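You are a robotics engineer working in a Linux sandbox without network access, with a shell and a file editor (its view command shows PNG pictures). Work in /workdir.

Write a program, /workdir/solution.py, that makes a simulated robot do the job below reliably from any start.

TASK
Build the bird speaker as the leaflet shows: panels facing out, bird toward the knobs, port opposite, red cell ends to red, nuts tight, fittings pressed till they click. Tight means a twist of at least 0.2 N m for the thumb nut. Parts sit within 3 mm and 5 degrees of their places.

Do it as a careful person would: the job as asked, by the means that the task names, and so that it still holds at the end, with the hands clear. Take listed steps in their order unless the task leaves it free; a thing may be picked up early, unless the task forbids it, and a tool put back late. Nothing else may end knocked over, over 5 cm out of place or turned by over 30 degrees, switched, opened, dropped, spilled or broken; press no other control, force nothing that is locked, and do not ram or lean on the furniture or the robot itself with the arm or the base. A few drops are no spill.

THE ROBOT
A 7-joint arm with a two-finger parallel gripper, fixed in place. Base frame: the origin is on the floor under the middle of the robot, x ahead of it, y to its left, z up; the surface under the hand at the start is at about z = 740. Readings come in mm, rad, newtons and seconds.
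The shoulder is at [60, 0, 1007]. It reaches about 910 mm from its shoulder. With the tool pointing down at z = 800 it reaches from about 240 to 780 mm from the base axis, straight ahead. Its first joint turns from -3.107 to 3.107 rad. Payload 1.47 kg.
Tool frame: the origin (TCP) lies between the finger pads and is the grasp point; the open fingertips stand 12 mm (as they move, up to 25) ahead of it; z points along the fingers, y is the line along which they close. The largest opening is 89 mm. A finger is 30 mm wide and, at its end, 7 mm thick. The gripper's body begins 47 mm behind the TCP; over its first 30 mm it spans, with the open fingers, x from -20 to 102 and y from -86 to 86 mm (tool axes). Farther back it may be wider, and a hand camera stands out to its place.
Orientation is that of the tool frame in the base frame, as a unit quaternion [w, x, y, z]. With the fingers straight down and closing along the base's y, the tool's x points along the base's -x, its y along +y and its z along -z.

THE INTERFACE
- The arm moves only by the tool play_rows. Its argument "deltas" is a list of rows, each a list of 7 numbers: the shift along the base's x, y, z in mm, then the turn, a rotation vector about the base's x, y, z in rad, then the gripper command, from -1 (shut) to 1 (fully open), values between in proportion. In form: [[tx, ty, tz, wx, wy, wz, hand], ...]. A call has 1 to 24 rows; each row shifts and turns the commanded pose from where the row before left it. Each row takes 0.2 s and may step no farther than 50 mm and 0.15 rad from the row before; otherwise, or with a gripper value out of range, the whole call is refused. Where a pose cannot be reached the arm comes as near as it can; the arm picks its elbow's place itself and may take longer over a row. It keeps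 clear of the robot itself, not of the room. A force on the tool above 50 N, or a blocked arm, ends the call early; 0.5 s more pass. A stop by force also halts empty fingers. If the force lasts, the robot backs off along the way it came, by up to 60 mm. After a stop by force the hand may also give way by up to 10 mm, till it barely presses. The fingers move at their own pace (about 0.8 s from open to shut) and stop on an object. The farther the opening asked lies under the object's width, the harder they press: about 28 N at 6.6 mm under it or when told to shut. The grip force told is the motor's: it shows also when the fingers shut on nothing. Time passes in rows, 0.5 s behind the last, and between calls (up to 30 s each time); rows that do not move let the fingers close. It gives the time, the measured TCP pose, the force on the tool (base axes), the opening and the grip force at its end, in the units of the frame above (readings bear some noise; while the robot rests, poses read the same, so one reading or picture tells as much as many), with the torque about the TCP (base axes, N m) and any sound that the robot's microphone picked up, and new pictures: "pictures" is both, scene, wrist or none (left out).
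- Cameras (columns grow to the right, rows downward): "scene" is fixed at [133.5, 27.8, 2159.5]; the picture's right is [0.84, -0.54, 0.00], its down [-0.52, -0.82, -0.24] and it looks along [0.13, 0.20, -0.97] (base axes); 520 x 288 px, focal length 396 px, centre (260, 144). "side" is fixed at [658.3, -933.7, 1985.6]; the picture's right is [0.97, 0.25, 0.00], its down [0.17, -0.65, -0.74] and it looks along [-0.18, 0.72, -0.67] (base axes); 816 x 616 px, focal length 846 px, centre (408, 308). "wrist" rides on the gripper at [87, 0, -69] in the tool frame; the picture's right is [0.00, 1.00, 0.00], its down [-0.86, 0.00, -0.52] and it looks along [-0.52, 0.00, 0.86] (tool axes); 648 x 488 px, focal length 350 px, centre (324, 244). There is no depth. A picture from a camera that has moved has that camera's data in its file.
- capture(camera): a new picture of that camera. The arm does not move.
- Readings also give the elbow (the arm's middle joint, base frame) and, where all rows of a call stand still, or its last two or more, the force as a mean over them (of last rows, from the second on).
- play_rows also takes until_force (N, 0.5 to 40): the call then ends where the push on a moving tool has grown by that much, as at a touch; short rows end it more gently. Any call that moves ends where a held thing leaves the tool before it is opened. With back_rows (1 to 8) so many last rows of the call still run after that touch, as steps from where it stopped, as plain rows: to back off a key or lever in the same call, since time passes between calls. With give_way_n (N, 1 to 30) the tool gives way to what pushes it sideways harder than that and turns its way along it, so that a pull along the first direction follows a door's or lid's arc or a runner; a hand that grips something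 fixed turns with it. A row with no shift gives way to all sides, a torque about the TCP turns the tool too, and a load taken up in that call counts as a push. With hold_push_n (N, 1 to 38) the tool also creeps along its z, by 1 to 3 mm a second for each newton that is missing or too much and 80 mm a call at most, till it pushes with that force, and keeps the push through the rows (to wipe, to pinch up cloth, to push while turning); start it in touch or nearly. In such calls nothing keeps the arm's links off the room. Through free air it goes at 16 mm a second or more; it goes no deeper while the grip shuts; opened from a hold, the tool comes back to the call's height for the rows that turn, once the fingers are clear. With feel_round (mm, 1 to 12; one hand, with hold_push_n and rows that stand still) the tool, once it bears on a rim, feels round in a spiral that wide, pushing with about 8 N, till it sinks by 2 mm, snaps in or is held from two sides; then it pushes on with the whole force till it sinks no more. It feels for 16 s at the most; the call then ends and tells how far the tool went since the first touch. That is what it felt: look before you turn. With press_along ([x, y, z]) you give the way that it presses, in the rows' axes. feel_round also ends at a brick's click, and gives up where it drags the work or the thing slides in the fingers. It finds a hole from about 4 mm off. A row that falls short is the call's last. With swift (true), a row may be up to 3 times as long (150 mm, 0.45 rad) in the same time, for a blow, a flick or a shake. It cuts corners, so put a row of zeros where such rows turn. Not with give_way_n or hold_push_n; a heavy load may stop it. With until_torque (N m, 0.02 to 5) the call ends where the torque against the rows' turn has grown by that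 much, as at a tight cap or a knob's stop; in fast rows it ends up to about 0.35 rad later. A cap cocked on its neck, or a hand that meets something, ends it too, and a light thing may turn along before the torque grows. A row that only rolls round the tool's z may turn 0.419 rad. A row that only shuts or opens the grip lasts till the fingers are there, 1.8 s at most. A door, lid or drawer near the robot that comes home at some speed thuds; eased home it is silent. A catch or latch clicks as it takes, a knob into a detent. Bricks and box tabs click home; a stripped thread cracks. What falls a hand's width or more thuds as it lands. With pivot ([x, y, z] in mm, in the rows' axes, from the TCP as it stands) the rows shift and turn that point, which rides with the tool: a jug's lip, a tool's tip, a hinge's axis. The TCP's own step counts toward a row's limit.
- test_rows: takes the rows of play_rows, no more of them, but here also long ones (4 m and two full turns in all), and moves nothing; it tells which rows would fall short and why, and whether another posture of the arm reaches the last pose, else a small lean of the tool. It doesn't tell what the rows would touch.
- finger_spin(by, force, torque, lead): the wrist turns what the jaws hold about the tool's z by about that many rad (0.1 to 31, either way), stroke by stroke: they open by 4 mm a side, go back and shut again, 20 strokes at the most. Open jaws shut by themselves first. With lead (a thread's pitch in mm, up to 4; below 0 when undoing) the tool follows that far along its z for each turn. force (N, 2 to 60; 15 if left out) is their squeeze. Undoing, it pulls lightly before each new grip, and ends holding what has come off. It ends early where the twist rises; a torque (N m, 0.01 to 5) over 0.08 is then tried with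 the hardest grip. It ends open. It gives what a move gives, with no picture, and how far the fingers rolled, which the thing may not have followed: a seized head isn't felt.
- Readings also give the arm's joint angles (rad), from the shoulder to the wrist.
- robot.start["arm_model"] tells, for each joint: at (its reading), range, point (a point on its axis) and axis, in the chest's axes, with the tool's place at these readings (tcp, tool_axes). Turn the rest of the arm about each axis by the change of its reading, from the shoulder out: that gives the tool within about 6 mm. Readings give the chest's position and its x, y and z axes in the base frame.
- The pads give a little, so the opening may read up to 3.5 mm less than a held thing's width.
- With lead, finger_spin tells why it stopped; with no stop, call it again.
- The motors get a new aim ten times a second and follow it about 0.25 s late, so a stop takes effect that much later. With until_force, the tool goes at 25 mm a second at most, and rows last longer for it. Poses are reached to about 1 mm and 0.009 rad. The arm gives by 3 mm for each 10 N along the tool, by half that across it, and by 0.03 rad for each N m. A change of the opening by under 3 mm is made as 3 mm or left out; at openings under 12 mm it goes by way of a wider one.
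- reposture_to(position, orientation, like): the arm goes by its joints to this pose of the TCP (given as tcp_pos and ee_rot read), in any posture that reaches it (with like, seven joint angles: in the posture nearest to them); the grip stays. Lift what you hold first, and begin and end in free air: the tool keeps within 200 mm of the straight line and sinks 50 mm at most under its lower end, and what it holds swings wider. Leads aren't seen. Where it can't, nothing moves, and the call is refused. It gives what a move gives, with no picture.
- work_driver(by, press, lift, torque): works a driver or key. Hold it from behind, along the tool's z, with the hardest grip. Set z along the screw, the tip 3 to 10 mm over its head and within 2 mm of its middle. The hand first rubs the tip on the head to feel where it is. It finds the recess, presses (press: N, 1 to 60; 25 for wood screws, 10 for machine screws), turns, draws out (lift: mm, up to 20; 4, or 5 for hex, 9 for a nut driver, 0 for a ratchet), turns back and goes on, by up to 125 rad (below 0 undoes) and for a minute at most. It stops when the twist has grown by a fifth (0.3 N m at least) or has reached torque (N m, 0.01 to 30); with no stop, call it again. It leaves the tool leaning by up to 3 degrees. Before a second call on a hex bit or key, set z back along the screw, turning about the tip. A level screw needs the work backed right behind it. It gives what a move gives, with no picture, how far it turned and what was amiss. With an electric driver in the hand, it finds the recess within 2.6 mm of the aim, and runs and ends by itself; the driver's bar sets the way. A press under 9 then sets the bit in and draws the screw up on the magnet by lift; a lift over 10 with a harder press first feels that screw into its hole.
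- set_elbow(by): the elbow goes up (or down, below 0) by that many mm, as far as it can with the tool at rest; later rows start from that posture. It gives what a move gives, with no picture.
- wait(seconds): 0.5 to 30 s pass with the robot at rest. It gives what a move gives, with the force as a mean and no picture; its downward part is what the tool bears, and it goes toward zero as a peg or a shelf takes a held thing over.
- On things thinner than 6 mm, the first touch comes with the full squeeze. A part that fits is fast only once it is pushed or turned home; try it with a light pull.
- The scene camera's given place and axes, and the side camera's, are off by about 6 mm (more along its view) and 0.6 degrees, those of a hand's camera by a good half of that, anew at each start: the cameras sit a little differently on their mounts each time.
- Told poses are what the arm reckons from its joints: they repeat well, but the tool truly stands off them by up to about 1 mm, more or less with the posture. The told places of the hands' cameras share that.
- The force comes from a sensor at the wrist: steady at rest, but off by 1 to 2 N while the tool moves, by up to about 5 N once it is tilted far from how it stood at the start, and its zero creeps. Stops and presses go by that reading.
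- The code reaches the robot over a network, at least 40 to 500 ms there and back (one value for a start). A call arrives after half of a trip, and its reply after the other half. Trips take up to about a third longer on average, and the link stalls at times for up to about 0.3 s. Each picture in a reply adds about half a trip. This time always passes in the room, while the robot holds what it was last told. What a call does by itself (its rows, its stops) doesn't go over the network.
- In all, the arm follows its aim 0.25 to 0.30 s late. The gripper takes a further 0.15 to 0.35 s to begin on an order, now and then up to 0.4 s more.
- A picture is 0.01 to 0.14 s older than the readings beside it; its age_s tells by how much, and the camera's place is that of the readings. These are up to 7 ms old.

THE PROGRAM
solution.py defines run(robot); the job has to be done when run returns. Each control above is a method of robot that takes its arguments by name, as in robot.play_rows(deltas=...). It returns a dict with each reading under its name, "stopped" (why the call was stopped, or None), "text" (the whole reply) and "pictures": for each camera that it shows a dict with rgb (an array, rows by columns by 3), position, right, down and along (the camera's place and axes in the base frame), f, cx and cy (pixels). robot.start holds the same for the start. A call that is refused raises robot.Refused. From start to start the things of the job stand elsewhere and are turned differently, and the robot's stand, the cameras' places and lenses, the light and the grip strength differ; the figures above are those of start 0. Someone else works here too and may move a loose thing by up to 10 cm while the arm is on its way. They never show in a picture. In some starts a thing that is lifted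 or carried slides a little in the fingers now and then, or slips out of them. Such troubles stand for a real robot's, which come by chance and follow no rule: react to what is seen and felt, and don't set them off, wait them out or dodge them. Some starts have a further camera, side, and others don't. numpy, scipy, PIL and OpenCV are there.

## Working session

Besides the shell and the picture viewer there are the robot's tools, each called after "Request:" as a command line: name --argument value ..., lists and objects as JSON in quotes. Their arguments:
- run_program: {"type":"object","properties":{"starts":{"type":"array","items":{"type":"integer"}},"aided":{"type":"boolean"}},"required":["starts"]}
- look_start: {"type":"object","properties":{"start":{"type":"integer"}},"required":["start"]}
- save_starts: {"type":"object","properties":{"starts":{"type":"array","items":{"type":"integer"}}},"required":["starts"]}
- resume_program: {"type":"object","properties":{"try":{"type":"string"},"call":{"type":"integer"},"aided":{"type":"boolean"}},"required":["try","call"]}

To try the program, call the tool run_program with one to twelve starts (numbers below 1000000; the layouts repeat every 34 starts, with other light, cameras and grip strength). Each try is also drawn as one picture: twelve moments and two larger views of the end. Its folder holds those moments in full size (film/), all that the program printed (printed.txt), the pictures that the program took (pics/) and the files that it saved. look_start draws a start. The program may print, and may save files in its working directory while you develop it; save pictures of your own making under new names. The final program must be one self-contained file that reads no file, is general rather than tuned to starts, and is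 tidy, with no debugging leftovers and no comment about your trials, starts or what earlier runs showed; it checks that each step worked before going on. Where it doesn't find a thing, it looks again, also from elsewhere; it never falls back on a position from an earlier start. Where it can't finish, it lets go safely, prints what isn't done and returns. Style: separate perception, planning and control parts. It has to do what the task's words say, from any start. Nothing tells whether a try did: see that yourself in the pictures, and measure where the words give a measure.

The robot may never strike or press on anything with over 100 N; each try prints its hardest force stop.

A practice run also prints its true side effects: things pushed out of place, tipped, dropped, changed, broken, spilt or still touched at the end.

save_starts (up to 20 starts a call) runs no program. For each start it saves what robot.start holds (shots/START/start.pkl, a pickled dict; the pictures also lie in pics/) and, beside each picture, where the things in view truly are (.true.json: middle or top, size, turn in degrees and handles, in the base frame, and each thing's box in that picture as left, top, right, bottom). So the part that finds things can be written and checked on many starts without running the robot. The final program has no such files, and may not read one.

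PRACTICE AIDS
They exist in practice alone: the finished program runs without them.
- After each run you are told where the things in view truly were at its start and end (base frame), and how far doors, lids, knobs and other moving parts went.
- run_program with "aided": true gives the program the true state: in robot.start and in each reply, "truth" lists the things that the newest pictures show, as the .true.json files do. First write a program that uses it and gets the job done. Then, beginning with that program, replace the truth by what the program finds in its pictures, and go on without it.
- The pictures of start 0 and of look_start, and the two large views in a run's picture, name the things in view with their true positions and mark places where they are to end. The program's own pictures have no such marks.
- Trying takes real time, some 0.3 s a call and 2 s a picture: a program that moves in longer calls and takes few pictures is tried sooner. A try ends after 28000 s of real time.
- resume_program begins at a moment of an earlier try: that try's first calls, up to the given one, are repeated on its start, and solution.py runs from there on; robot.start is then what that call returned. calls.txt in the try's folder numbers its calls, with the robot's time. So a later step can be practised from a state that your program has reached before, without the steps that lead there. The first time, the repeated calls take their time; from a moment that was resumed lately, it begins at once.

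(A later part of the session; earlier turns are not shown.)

```bash
cd /workdir && ls && wc -l src/*.py && cat src/a_geometry.py src/b_parts.py
```

```text
dev
pics
runs
shots
solution.py
src
start0
v
  219 src/a_geometry.py
  305 src/b_parts.py
  198 src/c_fit.py
  133 src/d_search.py
  164 src/e_scene.py
  213 src/f_plan.py
  157 src/g_arm.py
  162 src/h_look.py
  381 src/i_job.py
 1932 total
import functools
import itertools
import re
from dataclasses import dataclass, field, replace

import cv2
import numpy as np
from scipy.spatial import ConvexHull
from scipy.spatial.transform import Rotation

# =============================================================================
# Geometry: poses are 4 x 4 matrices, lengths are mm and angles are rad
# =============================================================================

X, Y, Z = np.eye(3)


def pose(at=(0, 0, 0), turn=(0, 0, 0)):
    matrix = np.eye(4)
    matrix[:3, :3] = cv2.Rodrigues(np.array(turn, float))[0]
    matrix[:3, 3] = at
    return matrix


def flat(x, y, z, yaw=0.0):
    return pose((x, y, z), (0, 0, yaw))


def shifted(frame, by):
    return pose(by) @ frame


def turned(frame, yaw):
    """The frame turned about the vertical through its origin."""
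    return flat(*frame[:3, 3], yaw) @ shifted(frame, -frame[:3, 3])


def inverse(frame):
    return np.linalg.inv(frame)


def carry(frame, points):
    return np.asarray(points, float) @ frame[:3, :3].T + frame[:3, 3]


def turn_of(frame):
    return Rotation.from_matrix(frame[:3, :3]).as_rotvec()


def twist_of(frame):
    return np.r_[frame[:3, 3], turn_of(frame)]


def yaw_of(frame):
    return np.arctan2(frame[1, 0], frame[0, 0])


def wrap(angle):
    return (angle + np.pi) % (2 * np.pi) - np.pi


def norm(vectors):
    return np.linalg.norm(vectors, axis=-1)


def unit(vectors):
    return vectors / np.maximum(norm(vectors), 1e-9)[..., None]


def distance(a, b):
    return norm(a[:3, 3] - b[:3, 3])


def angle_between(a, b):
    return norm(turn_of(inverse(a) @ b))


def around(frame, things, radius):
    """Those pairs of a shape and its pose that lie within the radius of a frame."""
    return [(shape, place) for shape, place in things if distance(place, frame) < radius]


class Shape:
    """A rigid thing: the edges that show in pictures, and convex solids that hide and block."""

    def __init__(self, spacing=2.5):
        self.spacing = spacing
        self.points = np.zeros((0, 3))
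        self.tangents = np.zeros((0, 3))
        self.tubes = []
        self.solids = []
        self.pieces = []

    def _along(self, a, b):
        count = max(2, round(norm(b - a) / self.spacing + 0.013))
        margin = min(0.3, 1.0 / norm(b - a))
        points = a + np.linspace(margin, 1 - margin, count)[:, None] * (b - a)
        return points, np.tile(unit(b - a), (count, 1))

    def _add_edge(self, points, tangents):
        self.points = np.vstack([self.points, points])
        self.tangents = np.vstack([self.tangents, tangents])

    def line(self, a, b):
        self._add_edge(*self._along(np.array(a, float), np.array(b, float)))
        return self

    def outline(self, corners, z):
        for a, b in zip(corners, np.roll(corners, -1, axis=0)):
            self.line((*a, z), (*b, z))
        return self

    def rectangle(self, x, y, z):
        return self.outline([(x[0], y[0]), (x[1], y[0]), (x[1], y[1]), (x[0], y[1])], z)

    def ring(self, centre, radius, frame=np.eye(4)):
        count = max(12, round(2 * np.pi * radius / self.spacing))
        angle = np.arange(count) * 2 * np.pi / count
        spokes = np.c_[np.cos(angle), np.sin(angle), np.zeros(count)]
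        self._add_edge(carry(frame, centre + radius * spokes), np.cross(Z, spokes) @ frame[:3, :3].T)
        return self

    def _add_solid(self, normals, offsets, skin, frame):
        normals = normals @ frame[:3, :3].T
        self.solids.append(np.c_[normals, offsets + normals @ frame[:3, 3]])
        self.pieces.append(carry(frame, skin))

    def block(self, x, y, z, frame=np.eye(4)):
        """A box that hides and blocks, but adds no edges."""
        ticks = [np.linspace(*span, 2 + int((span[1] - span[0]) / 9)) for span in (x, y, z)]
        grid = np.stack(np.meshgrid(*ticks), -1).reshape(-1, 3)
        low, high = np.array([x, y, z], float).T
        skin = grid[((grid == low) | (grid == high)).any(axis=1)]
        self._add_solid(np.vstack([np.eye(3), -np.eye(3)]), np.r_[high, -low], skin, frame)
        return self

    def hull(self, skin):
        """The convex solid round some points; it adds no edges."""
        planes = np.unique(ConvexHull(skin).equations.round(6), axis=0)
        self._add_solid(planes[:, :3], -planes[:, 3], np.array(skin), np.eye(4))
        return self

    def box(self, x, y, z, foot=False):
        self.block(x, y, z).rectangle(x, y, z[1])
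        if foot:
            self.rectangle(x, y, z[0])
        for corner in itertools.product(x, y):
            self.line((*corner, z[0]), (*corner, z[1]))
        return self

    def cylinder(self, centre, radius, z, frame=np.eye(4), rims=(1,), sides=True):
        """A cylinder along the frame's z; rims names the ends whose edges show."""
        angle = np.arange(16) * np.pi / 8
        spokes = np.c_[np.cos(angle), np.sin(angle), np.zeros(16)]
        middle = np.r_[centre, 0.0]
        levels = np.linspace(*z, 2 + int((z[1] - z[0]) / 6))
        skin = np.vstack([middle + radius * spokes[::1 if radius > 8 else 4] + h * Z for h in levels])
        offsets = np.r_[spokes @ middle + 0.98 * radius, z[1], -z[0]]
        self._add_solid(np.vstack([spokes, Z, -Z]), offsets, skin, frame)
        for end in rims:
            self.ring(middle + z[end] * Z, radius, frame)
        if sides:
            self.tubes.append((*carry(frame, [middle + z[0] * Z, middle + z[1] * Z]), radius))
        return self

    def add(self, other, frame):
        self._add_edge(carry(frame, other.points), other.tangents @ frame[:3, :3].T)
        self.tubes += [(carry(frame, a), carry(frame, b), radius) for a, b, radius in other.tubes]
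        for planes, piece in zip(other.solids, other.pieces):
            self._add_solid(planes[:, :3], planes[:, 3], piece, frame)
        return self

    def edges_from(self, eye):
        """Edge points and their directions, with the outlines of cylinders as seen from the eye."""
        points, tangents = [self.points], [self.tangents]
        for a, b, radius in self.tubes:
            axis = unit(b - a)
            toward = eye - a - axis * ((eye - a) @ axis)
            cosine = min(radius / max(norm(toward), 1e-6), 1.0)
            for side in (-1, 1):
                spoke = cosine * unit(toward) + side * np.sqrt(1 - cosine ** 2) * np.cross(axis, unit(toward))
                on_line, along = self._along(a + radius * spoke, b + radius * spoke)
                points.append(on_line)
                tangents.append(along)
        return np.vstack(points), np.vstack(tangents)

    def skin(self):
        return np.vstack(self.pieces)

    def bounds(self):
        return self.skin.min(axis=0), self.skin.max(axis=0)

    def _planes(self):
        planes = np.vstack(self.solids)
        return planes[:, :3], planes[:, 3], np.cumsum([0] + [len(s) for s in self.solids[:-1]])

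    def hides(self, eye, points, margin):
        """Which of the points lie behind the solids, grown by the margin, as seen from the eye."""
        normals, offsets, starts = self._planes
        room = offsets + margin - normals @ eye
        rate = (points - eye) @ normals.T
        crossing = room / np.where(np.abs(rate) < 1e-9, 1e-9, rate)
        enters = np.maximum.reduceat(np.where(rate < -1e-9, crossing, 0.0), starts, axis=1)
        leaves = np.minimum.reduceat(np.where(rate < -1e-9, 1.0, crossing), starts, axis=1)
        return (enters < np.minimum(leaves, 1.0)).any(axis=1)

    def gap_to(self, points):
        """A lower bound of each point's distance from the solids; below 0 inside."""
        normals, offsets, starts = self._planes
        return np.maximum.reduceat(points @ normals.T - offsets, starts, axis=1).min(axis=1)

    def least_gap(self, points, limit):
        """The smallest of these distances, if it lies under the limit."""
        low, high = self.bounds
        close = points[((points > low - limit) & (points < high + limit)).all(axis=1)]
        return min(self.gap_to(close).min(), limit) if len(close) else limit

# =============================================================================
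# The kit and the hand: shapes, colours, grips and places
# =============================================================================

SIGNS = ((-1, -1), (1, -1), (1, 1), (-1, 1))
ROD, ROD_TOP = 56.0, 139.0
DECK, POCKET, BOX_TOP = 24.0, 19.0, 129.0   # heights above the bench
TRAY_FLOOR, SLOT_DEPTH, TRAY_PEGS = 6.0, 8.0, 20.0
THREAD, THREAD_PITCH = 5.5, 1.0             # a nut takes hold so far above its seat
ALONG_X = pose(turn=(0, np.pi / 2, 0))      # lays a cylinder's axis along x
DOWNWARD = pose(turn=(np.pi, 0, 0))
CAMERA = pose((86.8, 0, -69.8), (0, -0.5437, 0)) @ flat(0, 0, 0, np.pi / 2)
FULL_OPENING = 88.8

# Colours against the bench's wood, as spans of log red, log red/green and log green/blue.
COLOURS = {
    "wood": [((-0.3, 0.15), (-0.04, 0.04), (-0.06, 0.08))],
    "walnut": [((-0.75, -0.05), (0.05, 0.22), (-0.22, -0.02))],
    "dark": [((-1.6, -0.35), (-0.01, 0.18), (-0.34, -0.1))],
    "yellow": [((-0.35, 0.45), (-0.08, 0.06), (0.17, 0.6))],
    "brass": [((-0.6, 0.45), (-0.14, 0.12), (0.22, 0.8)), ((0.3, 0.8), (-0.28, -0.16), (-0.35, 0.5))],
    "orange": [((-0.35, 0.35), (0.13, 0.28), (-0.04, 0.22))],
    "red": [((-0.8, 0.4), (0.32, 1.2), (-0.45, 0.0))],
    "blue": [((-1.6, -0.1), (-1.0, -0.38), (-0.95, -0.5))],
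    "green": [((-1.8, -0.2), (-0.8, -0.24), (-0.22, 0.2))],
    "black": [((-2.5, -0.5), (-0.3, -0.08), (-0.5, -0.2))],
    "pale": [((0.12, 0.6), (-0.17, -0.06), (-0.22, -0.07))],
    "white": [((-0.1, 0.7), (-0.32, -0.14), (-0.4, -0.18))],
}


def finger_length(opening):
    """How far the fingertips stand ahead of the TCP."""
    return np.sqrt(55.0 ** 2 - (opening / 2 - 9) ** 2) - 30


def add_fingers(shape, opening):
    tip = finger_length(opening)
    for side in (-1, 1):
        shape.hull([(x, side * (opening / 2 + share * (7.5 + 0.45 * back)), tip - back) for x in np.linspace(-15.5, 15.5, 5)
                    for share in (0, 1) for back in (0, 3, 6, 10, 15, 22, 30, 40, 52)])
        shape.block((-15.5, 15.5), sorted((side * opening / 2, side * (opening / 2 + 42))), (tip - 85, tip - 52))
    return shape


@functools.cache
def finger_shape(opening):
    return add_fingers(Shape(), opening)


def fingertip_edges(opening):
    """The outlines that the fingertips show to the hand's camera."""
    shape, tip = Shape(1.5), finger_length(opening)
    for side in (-1, 1):
        pad, back = side * (opening / 2 + 0.2), side * (opening / 2 + 7.45)
        shape.line((-10, pad, tip - 1.2), (10, pad, tip - 1.2)).line((-14.6, pad, tip - 24), (-14.6, pad, tip - 5))
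        shape.line((15.45, back, tip - 13), (15.45, back, tip - 3))
    return shape.points, shape.tangents


@functools.cache
def hand_shape(opening):
    return (add_fingers(Shape(), opening).block((-22, 22), (-52, 52), (-77, -47))
            .block((-29, 29), (-52, 52), (-105, -77)).block((-52, -25), (-18, 18), (-130, -85))
            .block((68, 106), (-16, 16), (-100, -47)).block((29, 95), (-16, 16), (-170, -100))
            .cylinder((0, 0), 39, (-150, -105), rims=(), sides=False)
            .cylinder((0, 0), 48, (-290, -150), rims=(), sides=False))


@dataclass
class Grip:
    tool: np.ndarray    # the tool's pose in the part's frame
    width: float
    room: float         # how much wider the fingers come
    cost: float

    @property
    def coming(self):
        return self.width + self.room

    @property
    def going(self):
        return self.width + 0.65 * self.room


def pinch(point, bite, width, room, yaws, tilts=(0.0,), rolls=(0.0,), floor=-np.inf, aside=0.0):
    """Grips from above about a point that lies bite behind the fingertips, which stay over the floor.

    They tilt about the line along which the fingers close, and roll across it. With aside
    the point lies that far from the pads' middle, toward their lower corner."""
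    grips = []
    for yaw, tilt, roll in itertools.product(yaws, tilts, rolls):
        height = max(point[2], floor + bite * np.cos(tilt) + (15.5 - aside) * abs(np.sin(tilt)))
        back = pose((aside * np.sign(tilt), 0, bite - finger_length(width)))
        tool = flat(*point[:2], height, yaw) @ DOWNWARD @ pose(turn=roll * X) @ pose(turn=tilt * Y) @ back
        grips.append(Grip(tool, width, room, 3 * abs(tilt) + 20 * abs(roll)))
    return grips


def thumb(top, yaws, tilts=(0.0,), shifts=(0.0,)):
    """Ways to press on a part's top with the shut fingers, shifted along their edge."""
    return [Grip(grip.tool @ pose(shift * X), 0.0, 0.0, 4 * grip.cost + 0.03 * abs(shift))
            for grip in pinch((0, 0, top), 0, 0, 0, yaws, tilts) for shift in shifts]


def spaced(count):
    return np.arange(count) * 2 * np.pi / count


def both_ways(*sizes):
    return (0.0, *sizes, *np.negative(sizes))


def patch(x, y, z, count=24):
    """Points strewn evenly through a box."""
    share = np.outer(np.arange(count) + 0.5, (0.8192, 0.6710, 0.5497)) % 1
    low, high = np.array([x, y, z], float).T
    return low + share * (high - low)


def band(inner, outer, z, count=24):
    """Points strewn evenly over a flat ring."""
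    angle, radius = np.arange(count) * 2.4, np.sqrt(np.linspace(inner ** 2, outer ** 2, count))
    return np.c_[radius * np.cos(angle), radius * np.sin(angle), np.full(count, z)]


@dataclass(eq=False)
class Kind:
    name: str
    shape: Shape
    paint: list                     # pairs of a colour and points that show it
    symmetry: int                   # it looks the same this often in a turn about its z; 0 if round
    grips: list = field(default_factory=list)
    presses: list = field(default_factory=list)
    stands: float = TRAY_FLOOR      # its height above the bench in the tray
    leans: tuple = (0.0, 0.0)       # how far it may lean there, about its x and y
    guises: int = 1                 # so many turns about its z are told apart by edges, not by colour
    telltale: Shape = None          # the edges that tell them apart

    @property
    def radius(self):
        return norm(self.shape.skin[:, :2]).max()


def plinth_kind():
    shape = Shape(3).block((-77, 77), (-123, 77), (6, POCKET))
    shape.rectangle((-77, 77), (-124, 77), DECK).rectangle((-70.3, 70.3), (-122.4, -78), DECK + 0.35)
    near, far = ROD - 13.55, ROD + 13.55
    for x, y in (((-77, 77), (-124, -far)), ((-77, 77), (far, 77)), ((-77, 77), (-near, near)),
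                 ((-near, near), (-far, far)), ((-77, -far), (-far, far)), ((far, 77), (-far, far))):
        shape.block(x, y, (6, DECK))
    for a, b in SIGNS:
        rod = (a * ROD, b * ROD)
        shape.cylinder(rod, 2.7, (POCKET, 127.6), rims=(0,)).cylinder(rod, 3.0, (127.6, ROD_TOP - 1), rims=(0,))
        shape.ring((*rod, ROD_TOP), 2.2)
        shape.rectangle((a * near, a * far), (b * near, b * far), DECK)
    shape.box((-25.2, 25.2), (-37.2, -26.8), (DECK, 32)).rectangle((-20.4, 20.4), (-33.05, -30.95), 32)
    for y in (-1, 30):
        bed = ((-37.4, 37.4), (y - 13, y + 13))
        shape.block(*bed, (DECK, 25.6)).rectangle(*bed, 25.6)
        for a in (-1, 1):
            shape.box(sorted((a * 33.3, a * 37)), (y - 8.8, y + 8.8), (25.6, 41.8))
        for a, b in SIGNS:
            shape.box(sorted((a * 22.2, a * 27.9)), sorted((y + b * 9.7, y + b * 12.4)), (25.6, 35.8))
    for x in (-40, 40):
        shape.cylinder((x, -100), 6, (DECK, 25.8), sides=False).cylinder((x, -100), 2.7, (25.8, 37.6))
    deck = np.vstack([patch((-72, 72), (48, 74), (DECK, DECK)), patch((-72, 72), (-74, -42), (DECK, DECK))])
    paint = [("yellow", patch((-67, 67), (-119, -81), (DECK, DECK), 60)), ("walnut", deck)]
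    return Kind("plinth", shape, paint, 1, pinch((0, -32, 30), 3.5, 10.4, 8, spaced(2), both_ways(0.2), floor=26), stands=0.0)


def leaflet_kind():
    lean = pose(turn=(-0.51, 0, 0))
    shape = Shape(8).block((-210, 210), (0, 4), (0, 297), lean)
    corners = carry(lean, [(-210, 0, 297), (-210, 0, 0), (210, 0, 0), (210, 0, 297)])
    for a, b in zip(corners, np.roll(corners, -1, axis=0)):
        shape.line(a, b)
    margin = np.vstack([patch((-205, 205), (0, 0), (6, 16), 40), *(patch((a * 195, a * 203), (0, 0), (6, 150)) for a in (-1, 1))])
    wood = np.vstack([patch((-205, 205), (-20, -8), (0, 0), 40), *(patch((a * 222, a * 235), (0, 15), (0, 0), 10) for a in (-1, 1))])
    return Kind("leaflet", shape, [("white", carry(lean, margin)), ("wood", wood)], symmetry=1, stands=0.0, leans=(0.05, 0.0))


def tray_kind():
    shape = Shape(6).rectangle((-130, 130), (-145, 145), 13).rectangle((-125, 125), (-140, 140), 13)
    for a in (-1, 1):
        shape.block(sorted((a * 125, a * 130)), (-145, 145), (0, 13)).block((-130, 130), sorted((a * 140, a * 145)), (0, 13))
    return Kind("tray", shape, [], symmetry=2, stands=0.0)


def slot_kind():
    shape = Shape(2)
    for a in (-1, 1):
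        shape.box((-40, 40), sorted((a * 4.3, a * 10.3)), (0, SLOT_DEPTH), foot=True)
    return Kind("slot", shape, [], symmetry=2)


def cell_kind():
    shape = Shape(2).cylinder((0, 0), 9, (-32.5, 31), ALONG_X, rims=(0, 1)).ring((0, 0, 19.2), 9.02, ALONG_X)
    paint = [("blue", patch((-29, 16), (-5, 5), (6, 7.5))), ("red", patch((22, 29), (-5, 5), (6, 7.5), 10))]
    grips = [grip for x in both_ways(3) for grip in pinch((x, 0, 0), 3.5, 18, 5, spaced(2))]
    return Kind("cell", shape, paint, 1, grips, thumb(9, spaced(4), shifts=both_ways(6)), stands=15.0, leans=(0.0, 0.04))


def card_kind():
    shape = Shape(2).box((-30, 30), (-0.78, 0.78), (7.7, 51), foot=True).box((-14.3, 14.3), (-10.8, -0.78), (14.7, 35))
    shape.block((-20, 20), (-0.78, 0.78), (0, 7.7))
    for x in (-22, 22):
        shape.cylinder((x, 24.3), 4, (0.78, 10), pose(turn=(np.pi / 2, 0, 0)))
    green = np.vstack([patch((-28, 28), (0, 0), (40, 49)), patch((-28, 28), (0, 0), (12, 49))])
    return Kind("amplifier card", shape, [("green", green)], 1, pinch((0, 0, 46), 5, 1.6, 20, spaced(2)),
                thumb(51, np.pi / 4 + spaced(4)), leans=(0.05, 0.02), guises=2, telltale=shape)


def post_kind():
    side, groove, depth = 13.0, 4.5, 6.8
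    corners = [(-side, -side), (side, -side), (side, -groove), (depth, -groove), (depth, groove), (side, groove),
               (side, side), (groove, side), (groove, depth), (-groove, depth), (-groove, side), (-side, side)]
    shape = Shape(2.5).outline(corners, 100).ring((0, 0, 100), 3.45).outline(corners, 0)
    for corner in corners:
        shape.line((*corner, 0), (*corner, 100))
    for x, y in (((-side, depth), (-side, depth)), ((depth, side), (-side, -groove)),
                 ((-side, -groove), (depth, side)), ((groove, side), (groove, side))):
        shape.block(x, y, (0, 100))
    grips = pinch((0, 0, 86), 9, 26, 12, spaced(4), both_ways(0.25, 0.5, 0.75), both_ways(0.06))
    paint = np.vstack([patch((-11, 11), (-11, 11), (100, 100)), patch((-11, 11), (-11, 11), (5, 95))])
    top = Shape(1.0).outline(corners, 100).block((-side, depth), (-side, depth), (0, 100))
    return Kind("post", shape, [("dark", paint)], 1, grips, leans=(0.01, 0.01), guises=4, telltale=top)


def panel_kind():
    shape = Shape(3).box((-48.25, 48.25), (-4, 4), (0, 94.2), foot=True).block((-36, 36), (-9, -4), (12, 82))
    grips = pinch((0, 0, 89), 5, 8, 14, spaced(2))
    for x in (-1, 1):
        for yaw in spaced(2):
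            outward = -x * np.cos(yaw)
            grips += pinch((0, 0, 92), 3, 8, 14, [yaw], [outward * 0.45], both_ways(0.07))
            for reach, tilt in ((0, 0.25), (30, 0.25), (38, 0.5), (40, 0.75), (41, 1.0)):
                grips += pinch((x * reach, 0, 88), 6, 8, 14, [yaw], [outward * tilt], both_ways(0.07, 0.14, 0.21))
    return Kind("panel", shape, [("pale", patch((-46, 46), (-2.5, 2.5), (94.2, 94.2), 40))], 1, grips,
                leans=(0.06, 0.0))


def board_kind():
    shape = Shape(3).rectangle((-69, 69), (-69, 69), 10).rectangle((-69, 69), (-69, 69), 0)
    for radius in (23.1, 31.1, 32.9):
        shape.ring((0, 0, 10), radius)
    grips = []
    for (a, b), yaw in zip(SIGNS, spaced(4)):
        shape.ring((a * ROD, b * ROD, 10), 3.5).line((a * 69, b * 69, 0), (a * 69, b * 69, 10))
        shape.block((-69, 69), (17.6, 69), (0, 10), flat(0, 0, 0, yaw))
        grips += pinch(carry(flat(0, 0, 0, yaw), (0, 43.3, 5)), 9, 51.4, 10, yaw + spaced(2))
    paint = np.vstack([band(36, 64, 10, 40), *(patch((a * 62, a * 66), (b * 62, b * 66), (10, 10), 5) for a, b in SIGNS)])
    return Kind("top board", shape, [("orange", paint)], 4, grips, stands=16.0)


def round_kinds():
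    yaws, tilts = spaced(24), both_ways(0.15, 0.3, 0.45)
    nut = Shape(2).cylinder((0, 0), 12.7, (3.5, 13.5), rims=(0, 1)).cylinder((0, 0), 7, (0, 3.5), rims=(), sides=False)
    speaker = Shape(2).cylinder((0, 0), 26.5, (28, 36), rims=(0, 1)).ring((0, 0, 36), 19.5)
    speaker.cylinder((0, 0), 16.4, (0, 12), rims=(0,)).cylinder((0, 0), 15, (12, 28), rims=(), sides=False)
    grille = Shape(2).cylinder((0, 0), 30, (0, 12.8), rims=(0, 1)).ring((0, 0, 13.3), 25.2)
    knob = Shape(2).cylinder((0, 0), 12, (0, 15.3), rims=(0, 1)).ring((0, 0, 17), 10.3)
    return (Kind("thumb nut", nut, [("brass", band(0, 10.5, 13.5))], 0, pinch((0, 0, 9.5), 4.5, 25.4, 8, yaws)),
            Kind("loudspeaker", speaker, [("black", band(21.5, 25, 36, 40))], 0,
                 pinch((0, 0, 32), 2.5, 53, 10, yaws, both_ways(0.15, 0.3, 0.45, 0.6), floor=29, aside=8)),
            Kind("grille", grille, [("brass", band(26.5, 29, 13.3, 40))], 0, pinch((0, 0, 8), 5, 60, 10, yaws, tilts, floor=2),
                 thumb(13.3, yaws, both_ways(0.05))),
            Kind("knob", knob, [("red", band(0, 10, 16))], 0, pinch((0, 0, 14), 5, 24, 10, yaws, both_ways(0.08, 0.16, 0.3)),
                 thumb(17, yaws, both_ways(0.06, 0.15), both_ways(7))))


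PLINTH, LEAFLET, TRAY, SLOT = plinth_kind(), leaflet_kind(), tray_kind(), slot_kind()
CELL, CARD, POST, PANEL, BOARD = cell_kind(), card_kind(), post_kind(), panel_kind(), board_kind()
NUT, SPEAKER, GRILLE, KNOB = round_kinds()
FITTINGS, CASE = (BOARD, CELL, SPEAKER, GRILLE, NUT, KNOB, CARD), (PANEL, POST)
PARTS = FITTINGS + CASE
HOLDER_END = patch((34, 36.5), (-7, 7), (5.8, 5.8))     # the wall at a seated cell's red end


@dataclass(eq=False)
class Step:
    name: str
    kind: Kind
    seat: np.ndarray    # the part's pose in the plinth's frame
    mouth: float        # how far above the seat it meets what guides it
    face: str = ""
    catch: float = 0.0  # from this height over the seat it has to be pressed or screwed home


def leaflet_steps():
    corners = [(a * ROD, b * ROD) for a, b in SIGNS]

    def panel(face, yaw):
        return Step(face + " panel", PANEL, flat(0, 0, 0, yaw) @ flat(0, -ROD, DECK), POCKET + 100 - DECK, face)

    return [*(Step("cell", CELL, flat(0, y, 36.0), 15.0, catch=8.0) for y in (30, -1)),
            Step("amplifier card", CARD, flat(0, -32, 24.3), 7.7, catch=5.0),
            *(Step("post", POST, flat(*corner, POCKET, yaw), ROD_TOP - POCKET) for corner, yaw in zip(corners, spaced(4))),
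            panel("port", np.pi), panel("bird", 0), panel("rosette", np.pi / 2), panel("rosette", -np.pi / 2),
            Step("top board", BOARD, flat(0, 0, BOX_TOP - 10), ROD_TOP - BOX_TOP + 10),
            *(Step("thumb nut", NUT, flat(*corner, BOX_TOP), ROD_TOP - BOX_TOP, catch=THREAD + 1.5) for corner in corners),
            Step("loudspeaker", SPEAKER, flat(0, 0, BOX_TOP - 28.5), 28.5),
            Step("grille", GRILLE, flat(0, 0, BOX_TOP), 8.0, catch=6.0),
            *(Step("knob", KNOB, flat(x, -100, 25.8), 11.8, catch=10.0) for x in (-40, 40))]
```

```bash
cd /workdir && cat src/i_job.py
```

```text
# =============================================================================
# Control: the job
# =============================================================================

NUT_TWIST = 0.3     # N m; tight is 0.2
FIRM_PUSH = 43.0    # N
SEATED = 3.5        # mm; a part that seems higher over its seat is not down
TRIES = 6


@dataclass
class Target:
    host: Thing         # the plinth, or None for a place in the base frame
    seat: np.ndarray
    mouth: float
    catch: float = 0.0

    @property
    def frame(self):
        return self.host.frame @ self.seat if self.host else self.seat


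class Builder(Lookout):
    """Takes the parts one by one and puts them in their places."""

    def __init__(self, robot):
        super().__init__(robot)
        self.spoilt = []    # grips that met an obstacle in this step
        self.fast_at = 0    # the count of clicks and tight stops when the part was taken

    @property
    def fast(self):
        return self.arm.clicks > self.fast_at

    def spot(self, part, grip):
        """Looks at a part from just above it. Tells whether it lies as was thought."""
        arm, before = self.arm, part.frame
        tool = part.frame @ grip.tool
        arm.set_hand(grip.coming)
        self.travel(climb(tool, part.top + 25 - lowest(tool, []))[-1], look=True)
        if not self.scene.refit(part, [arm.view]):
            raise Setback(f"the {part.kind.name} is not where it was seen", before[:3, 3])
        return distance(part.frame, before) < 6 and angle_between(part.frame, before) < 0.15

    def grasp(self, part, grip):
        arm = self.arm
        tool = part.frame @ grip.tool
        arm.settle(shifted(tool, (part.top + 3 - lowest(tool, [])) * Z), within=0.8)
        if arm.feel([tool], 6, stride=3):
            arm.settle(tool, within=0.7)
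        elif arm.tool[2, 3] > tool[2, 3] + 2.5:
            self.spoilt.append(grip)
            raise Setback(f"something is in the way of the {part.kind.name}", part.frame[:3, 3])
        arm.open_to(0)
        error = twist_of(inverse(tool) @ arm.tool)
        note("grip", arm.opening, arm.reply["grip_force"], arm.force, error)
        if abs(arm.opening - grip.width) > 1.3:
            arm.open_to(grip.coming)
            raise Setback(f"the fingers missed the {part.kind.name}", part.frame[:3, 3])
        return pose((-error[0], 0, -error[2]), (0, -error[4], 0)) @ inverse(grip.tool)

    def fetch(self, part, goals, grips):
        """Takes a part so that it can be brought to one of the goals; gives that goal."""
        arm, scene = self.arm, self.scene
        for _ in range(3):
            plan = plan_transfer(part.kind, part.frame, goals, scene.obstacles(without=part), scene.bench, grips)
            if plan is None:
                raise Setback(f"no grip takes the {part.kind.name} to its place", part.frame[:3, 3])
            note("plan", plan.cost, plan.grip.cost)
            if self.spot(part, plan.grip):
                break
        self.hold = Hold(part, plan.grip, self.grasp(part, plan.grip))
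        part.frame = arm.tool @ self.hold.held
        scene.loose.remove(part)
        if part.kind is PANEL:
            scene.slots.append(Thing(SLOT, flat(*part.frame[:3, 3], yaw_of(part.frame))))
        arm.feel([shifted(arm.aim, 15 * Z)], 25)
        self.fast_at = arm.clicks
        self.check_hold()
        return plan.goal

    def holds(self):
        return self.arm.opening > self.hold.grip.width - 1.2

    def check_hold(self):
        if not self.holds():
            raise Setback(f"the {self.hold.part.kind.name} has left the fingers")

    def sight(self, target):
        """Measures in the newest picture where the part lies in the hand, and where its host is."""
        arm, hold = self.arm, self.hold
        self.check_hold()
        fit = fit_held(arm.view, hold.part.kind, hold.held, hold.grip)
        note("held", fit.support, twist_of(fit.frame @ hold.grip.tool))
        load = [(hold.part.shape, arm.tool @ fit.frame)]
        found = not target.host or self.scene.follow(target.host, [arm.view], load)
        show("sight", [arm.view], [*load, *([(target.host.shape, target.host.frame)] if target.host else [])], False)
        if fit.support < 0.35:
            raise Setback(f"the {hold.part.kind.name} lies oddly in the hand")
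        hold.held = fit.frame
        if not found:
            raise Setback("the plinth is not where it was seen")
        slide = hold.held @ hold.grip.tool
        if norm(slide[:3, 3]) > 3 or norm(turn_of(slide)) > 0.05:
            if plan_goal(self.scene, hold.part.kind, hold.grip, hold.held, [target.frame]) is None:
                raise Setback(f"the {hold.part.kind.name} has slid too far in the fingers")

    def over(self, target, height):
        """The tool's pose with the part at that height above its seat."""
        return shifted(target.frame, height * Z) @ inverse(self.hold.held)

    def height_over(self, target):
        return (self.arm.tool @ self.hold.held)[2, 3] - target.frame[2, 3]

    def aim_at(self, target):
        tool = self.over(target, target.mouth + 4)
        self.travel([tool, *self.way_up(tool)][-1], look=True)
        self.sight(target)
        self.travel(self.over(target, target.mouth + 4), look=True)
        self.sight(target)
        self.arm.settle(self.over(target, target.mouth + 1.5), self.hold.held[:3, 3])
        state(self, "aimed", target)

    def sink(self, target):
        """Goes down till the part bears on something; slowly at first and at last."""
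        arm, height = self.arm, self.height_over(target)
        levels = [level for count, level in enumerate(np.arange(height - 1.5, -3.1, -1.5)) if count < 4 or level < 12 or count % 3 == 0]
        arm.play([shifted(arm.aim, (level - height) * Z) for level in levels], until_force=5.0)
        state(self, "down", target)
        self.check_hold()
        return self.height_over(target)

    def insert(self, target):
        """Lowers the part into what guides it, and feels about where it catches on an edge."""
        arm, kind = self.arm, self.hold.part.kind
        for attempt in range(6):
            height = self.sink(target)
            if kind is NUT:
                arm.press(5, height)
                state(self, "press", target)
                height = self.height_over(target)
            if height < max(target.catch, 1.5):
                return
            if height > target.mouth - 3 and attempt == 1:
                arm.feel_round(2.5)
            else:
                arm.rub(1.0 + 0.3 * attempt, 0.015 + 0.005 * attempt, self.hold.held[:3, 3])
            state(self, "round", target)
            arm.relax()
        raise Setback(f"the {kind.name} does not go in")

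    def press_home(self, target):
        """Presses the part onto its seat, till it clicks or the fingers begin to slide on it."""
        self.arm.press(30 if target.catch else 8, self.height_over(target) + 1.8)
        state(self, "press", target)
        self.arm.relax()

    def thumb_home(self, kind, frame):
        """Presses a fitting home with the fingertips, harder than a grip bears."""
        arm = self.arm
        press = plan_press(self.scene, kind, frame)
        if press is None:
            raise Setback(f"the fingertips cannot get at the {kind.name}")
        tool = frame @ press.tool
        arm.open_to(0)
        self.travel(shifted(tool, 12 * Z))
        arm.settle(shifted(tool, 4 * Z), within=0.6)
        arm.feel([shifted(tool, -2 * Z)], 5, stride=1.5)
        note("thumb touch", press.cost, twist_of(inverse(tool) @ arm.tool), arm.force)
        arm.press(FIRM_PUSH, 8)
        note("thumb press", twist_of(inverse(tool) @ arm.tool), arm.force, arm.clicks)
        arm.relax()
        arm.move(climb(arm.aim, 40), stride=15)

    def screw_on(self, frame, left):
        """Spins a nut down what is left of its thread, till it does not yield to the full twist."""
        arm = self.arm
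        for _ in range(8):
            rolled, stopped = arm.spin(31, force=15, torque=NUT_TWIST, lead=THREAD_PITCH)
            note("spin", rolled, stopped, carry(inverse(frame), arm.tool[:3, 3]), arm.opening, arm.reply["stopped"])
            if stopped and rolled < 0.3:
                arm.clicks += 1
                return
            left = max(left - rolled * THREAD_PITCH / (2 * np.pi), 0)
            centre = carry(frame, NUT.grips[0].tool[:3, 3] + left * Z)
            arm.settle(flat(*centre, yaw_of(arm.tool)) @ DOWNWARD, within=0.5)

    def tighten(self, frame, height):
        """Goes back to a nut that is on its rod, and screws it down."""
        arm = self.arm
        plan = plan_transfer(NUT, frame, [frame], self.scene.obstacles(), self.scene.bench, NUT.grips)
        if plan is None:
            raise Setback("the fingers cannot get at the nut")
        tool = shifted(frame, max(height, 0) * Z) @ plan.grip.tool
        arm.set_hand(plan.grip.coming)
        self.travel(shifted(tool, 15 * Z))
        if arm.feel([tool], 6, stride=3):
            self.screw_on(frame, height)
        arm.move(climb(arm.aim, 45), stride=15)

    def let_go(self):
        arm, hold = self.arm, self.hold
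        arm.relax()
        arm.open_to(max(hold.grip.going, arm.opening))
        self.hold = None
        arm.move(climb(arm.aim, 45), stride=15, look=True)
        return hold.part

    def set_down(self, frame, mouth):
        """Puts the part down as a loose one."""
        target = Target(None, frame, mouth)
        self.aim_at(target)
        self.insert(target)
        self.press_home(target)
        part = self.let_go()
        part.frame = frame
        self.scene.loose.append(part)
        self.scene.slots = [slot for slot in self.scene.slots if distance(slot.frame, frame) > 30]

    def put_back(self):
        """Puts the part down where it was taken; a panel goes into the nearest slot that will do."""
        hold, scene = self.hold, self.scene
        if hold.part.kind is not PANEL:
            return self.set_down(hold.part.frame, TRAY_PEGS)
        for slot in sorted(scene.slots, key=lambda slot: norm(slot.frame[:2, 3] - SHOULDER[:2])):
            if plan_goal(scene, PANEL, hold.grip, hold.held, twins(SLOT, slot.frame)) is not None:
                self.find_slot(slot)
                goal = plan_goal(scene, PANEL, hold.grip, hold.held, twins(SLOT, slot.frame))
                if goal is not None:
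                    return self.set_down(goal, SLOT_DEPTH)
        raise Setback("no slot takes the panel")

    def draw_plinth_closer(self):
        """Slides the plinth toward the robot, by the card's socket, where a nut would be out of reach."""
        arm, scene, plinth = self.arm, self.scene, self.scene.plinth
        goal = plan_plinth_place(scene)
        if goal is None:
            return
        grip = min(PLINTH.grips, key=lambda grip: grip.cost + strain(plinth.frame @ grip.tool) + strain(goal @ grip.tool))
        arm.set_hand(grip.coming)
        self.travel(self.way_up(plinth.frame @ grip.tool)[-1], look=True)
        if not scene.follow(plinth, [arm.view]):
            raise Setback("the plinth is not where it was seen")
        self.grasp(plinth, grip)
        arm.feel([goal @ grip.tool], 20, stride=4)
        plinth.frame = flat(*(arm.tool @ inverse(grip.tool))[:2, 3], scene.bench, yaw_of(arm.tool @ inverse(grip.tool)))
        arm.open_to(grip.coming)
        arm.move(self.way_up(arm.aim), stride=15, look=True)
        if not scene.follow(plinth, [arm.view]):
            raise Setback("the plinth is not where it was put")

    def choose(self, step, goals):
        """The part for a step and the grips to take it by. A far panel is first parked in an emptied slot."""
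        scene, kind = self.scene, step.kind
        if self.stock_in_doubt or scene.missing(kind) > 0:
            self.take_stock()
        if kind is PANEL:
            self.name_panels()
        parts = [part for part in scene.all_of(kind) if part.face == step.face]
        if not parts:
            raise Setback(f"the {step.name} is not to be seen")
        grips = [grip for grip in kind.grips if not any(grip is spoilt for spoilt in self.spoilt)] or kind.grips
        if kind is PANEL:
            part = plan_pick(scene, parts, goals, straight(grips))
            if part:
                return part, straight(grips)
            parking = plan_parking(scene, parts, goals)
            if parking:
                self.park(*parking)
                return parking[0], straight(grips)
        return plan_pick(scene, parts, goals, grips) or parts[0], grips

    def park(self, panel, slot, seats):
        self.find_slot(slot)
        self.set_down(self.fetch(panel, [slot.frame @ seat for seat in seats], PANEL.grips), SLOT_DEPTH)

    def bring(self, step):
        """Takes a part to its seat, makes it fast as far as the grip allows, and lets go."""
        arm, scene, hold = self.arm, self.scene, self.hold
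        goals = twins(step.kind, scene.plinth.frame @ step.seat)
        goal = plan_goal(scene, step.kind, hold.grip, hold.held, goals) if hold and hold.tries != 2 else None
        if goal is None:
            if hold:
                hold.tries += 1
                self.put_back()
            part, grips = self.choose(step, goals)
            goal = self.fetch(part, goals, grips)
        self.hold.tries += 1
        target = Target(scene.plinth, inverse(scene.plinth.frame) @ goal, step.mouth, step.catch)
        self.aim_at(target)
        self.insert(target)
        if step.kind is NUT:
            arm.relax()
            self.screw_on(target.frame, THREAD)
        elif not self.fast:
            self.press_home(target)
        self.let_go()

    def find_on_seat(self, step, views=None):
        """The pose of the step's part if it lies on its seat or just over it, else None."""
        scene = self.scene
        place = scene.plinth.frame @ step.seat
        views = views or self.look_round(place[:3, 3], height=min(place[2, 3] - scene.bench, 60))
        if not scene.follow(scene.plinth, views, [(step.kind.shape, place)]):
            return None
        return scene.fit_on_seat(views, step)

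    def fit(self, step):
        """One try at a step. An earlier try may have left the part in the hand, or on its seat."""
        scene, kind = self.scene, step.kind
        frame = self.find_on_seat(step) if not self.hold and scene.missing(kind) > 0 else None
        limit = step.catch + SEATED
        if frame is None:
            self.bring(step)
            frame = self.find_on_seat(step, [self.arm.view])
            if frame is None or frame[2, 3] > scene.bench + step.seat[2, 3] + limit:
                frame = self.find_on_seat(step)
        place = scene.plinth.frame @ step.seat
        if frame is None:
            raise Setback(f"the {step.name} is not in its place", place[:3, 3])
        height = frame[2, 3] - place[2, 3]
        if height > limit:
            scene.loose.append(Thing(kind, frame, step.face))
            raise Setback(f"the {step.name} has not gone down to its seat")
        if step.catch and not self.fast:
            self.tighten(place, height) if kind is NUT else self.thumb_home(kind, place)
            if not self.fast:
                raise Setback(f"the {step.name} is not fast")
            if self.find_on_seat(step, [self.arm.look()]) is None and self.find_on_seat(step) is None:
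                raise Setback(f"the {step.name} has left its place", place[:3, 3])

    def recover(self, setback):
        """Gets the hand into free air, and brings what is known of the bench up to date."""
        arm, scene, place = self.arm, self.scene, setback.place
        arm.relax()
        if self.hold and not self.holds():
            place, self.hold = arm.tool[:3, 3], None
        arm.move(self.way_up(arm.aim), stride=10)
        if not scene.plinth or not scene.loose:
            return
        if not self.hold:
            arm.set_hand(FULL_OPENING)
        if place is None:
            views = self.look_round(carry(scene.plinth.frame, (0, -20, 0)), 60)
            if not scene.follow(scene.plinth, views):
                self.find_plinth()
        elif not self.hold:
            self.inspect(place)
            self.stock_in_doubt = True

    def persist(self, action, *details):
        """Tries an action till it works. Tells whether it did."""
        self.spoilt, self.fast_at, setback = [], self.arm.clicks, None
        for _ in range(TRIES):
            try:
                if setback:
                    self.recover(setback)
                action(*details)
                return True
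            except Setback as error:
                setback = error
                note("SETBACK", error, error.place)
                print(f"Setback: {error}.")
        return False

    def run(self):
        scene = self.scene
        if scene.plinth or (self.persist(self.survey) and self.persist(self.draw_plinth_closer)):
            while scene.to_do:
                step = scene.to_do[0]
                checkpoint(self, step)
                if not self.persist(self.fit, step):
                    break
                scene.build(step)
        self.arm.move(self.way_up(self.arm.aim))


def run(robot):
    Builder(robot).run()
```

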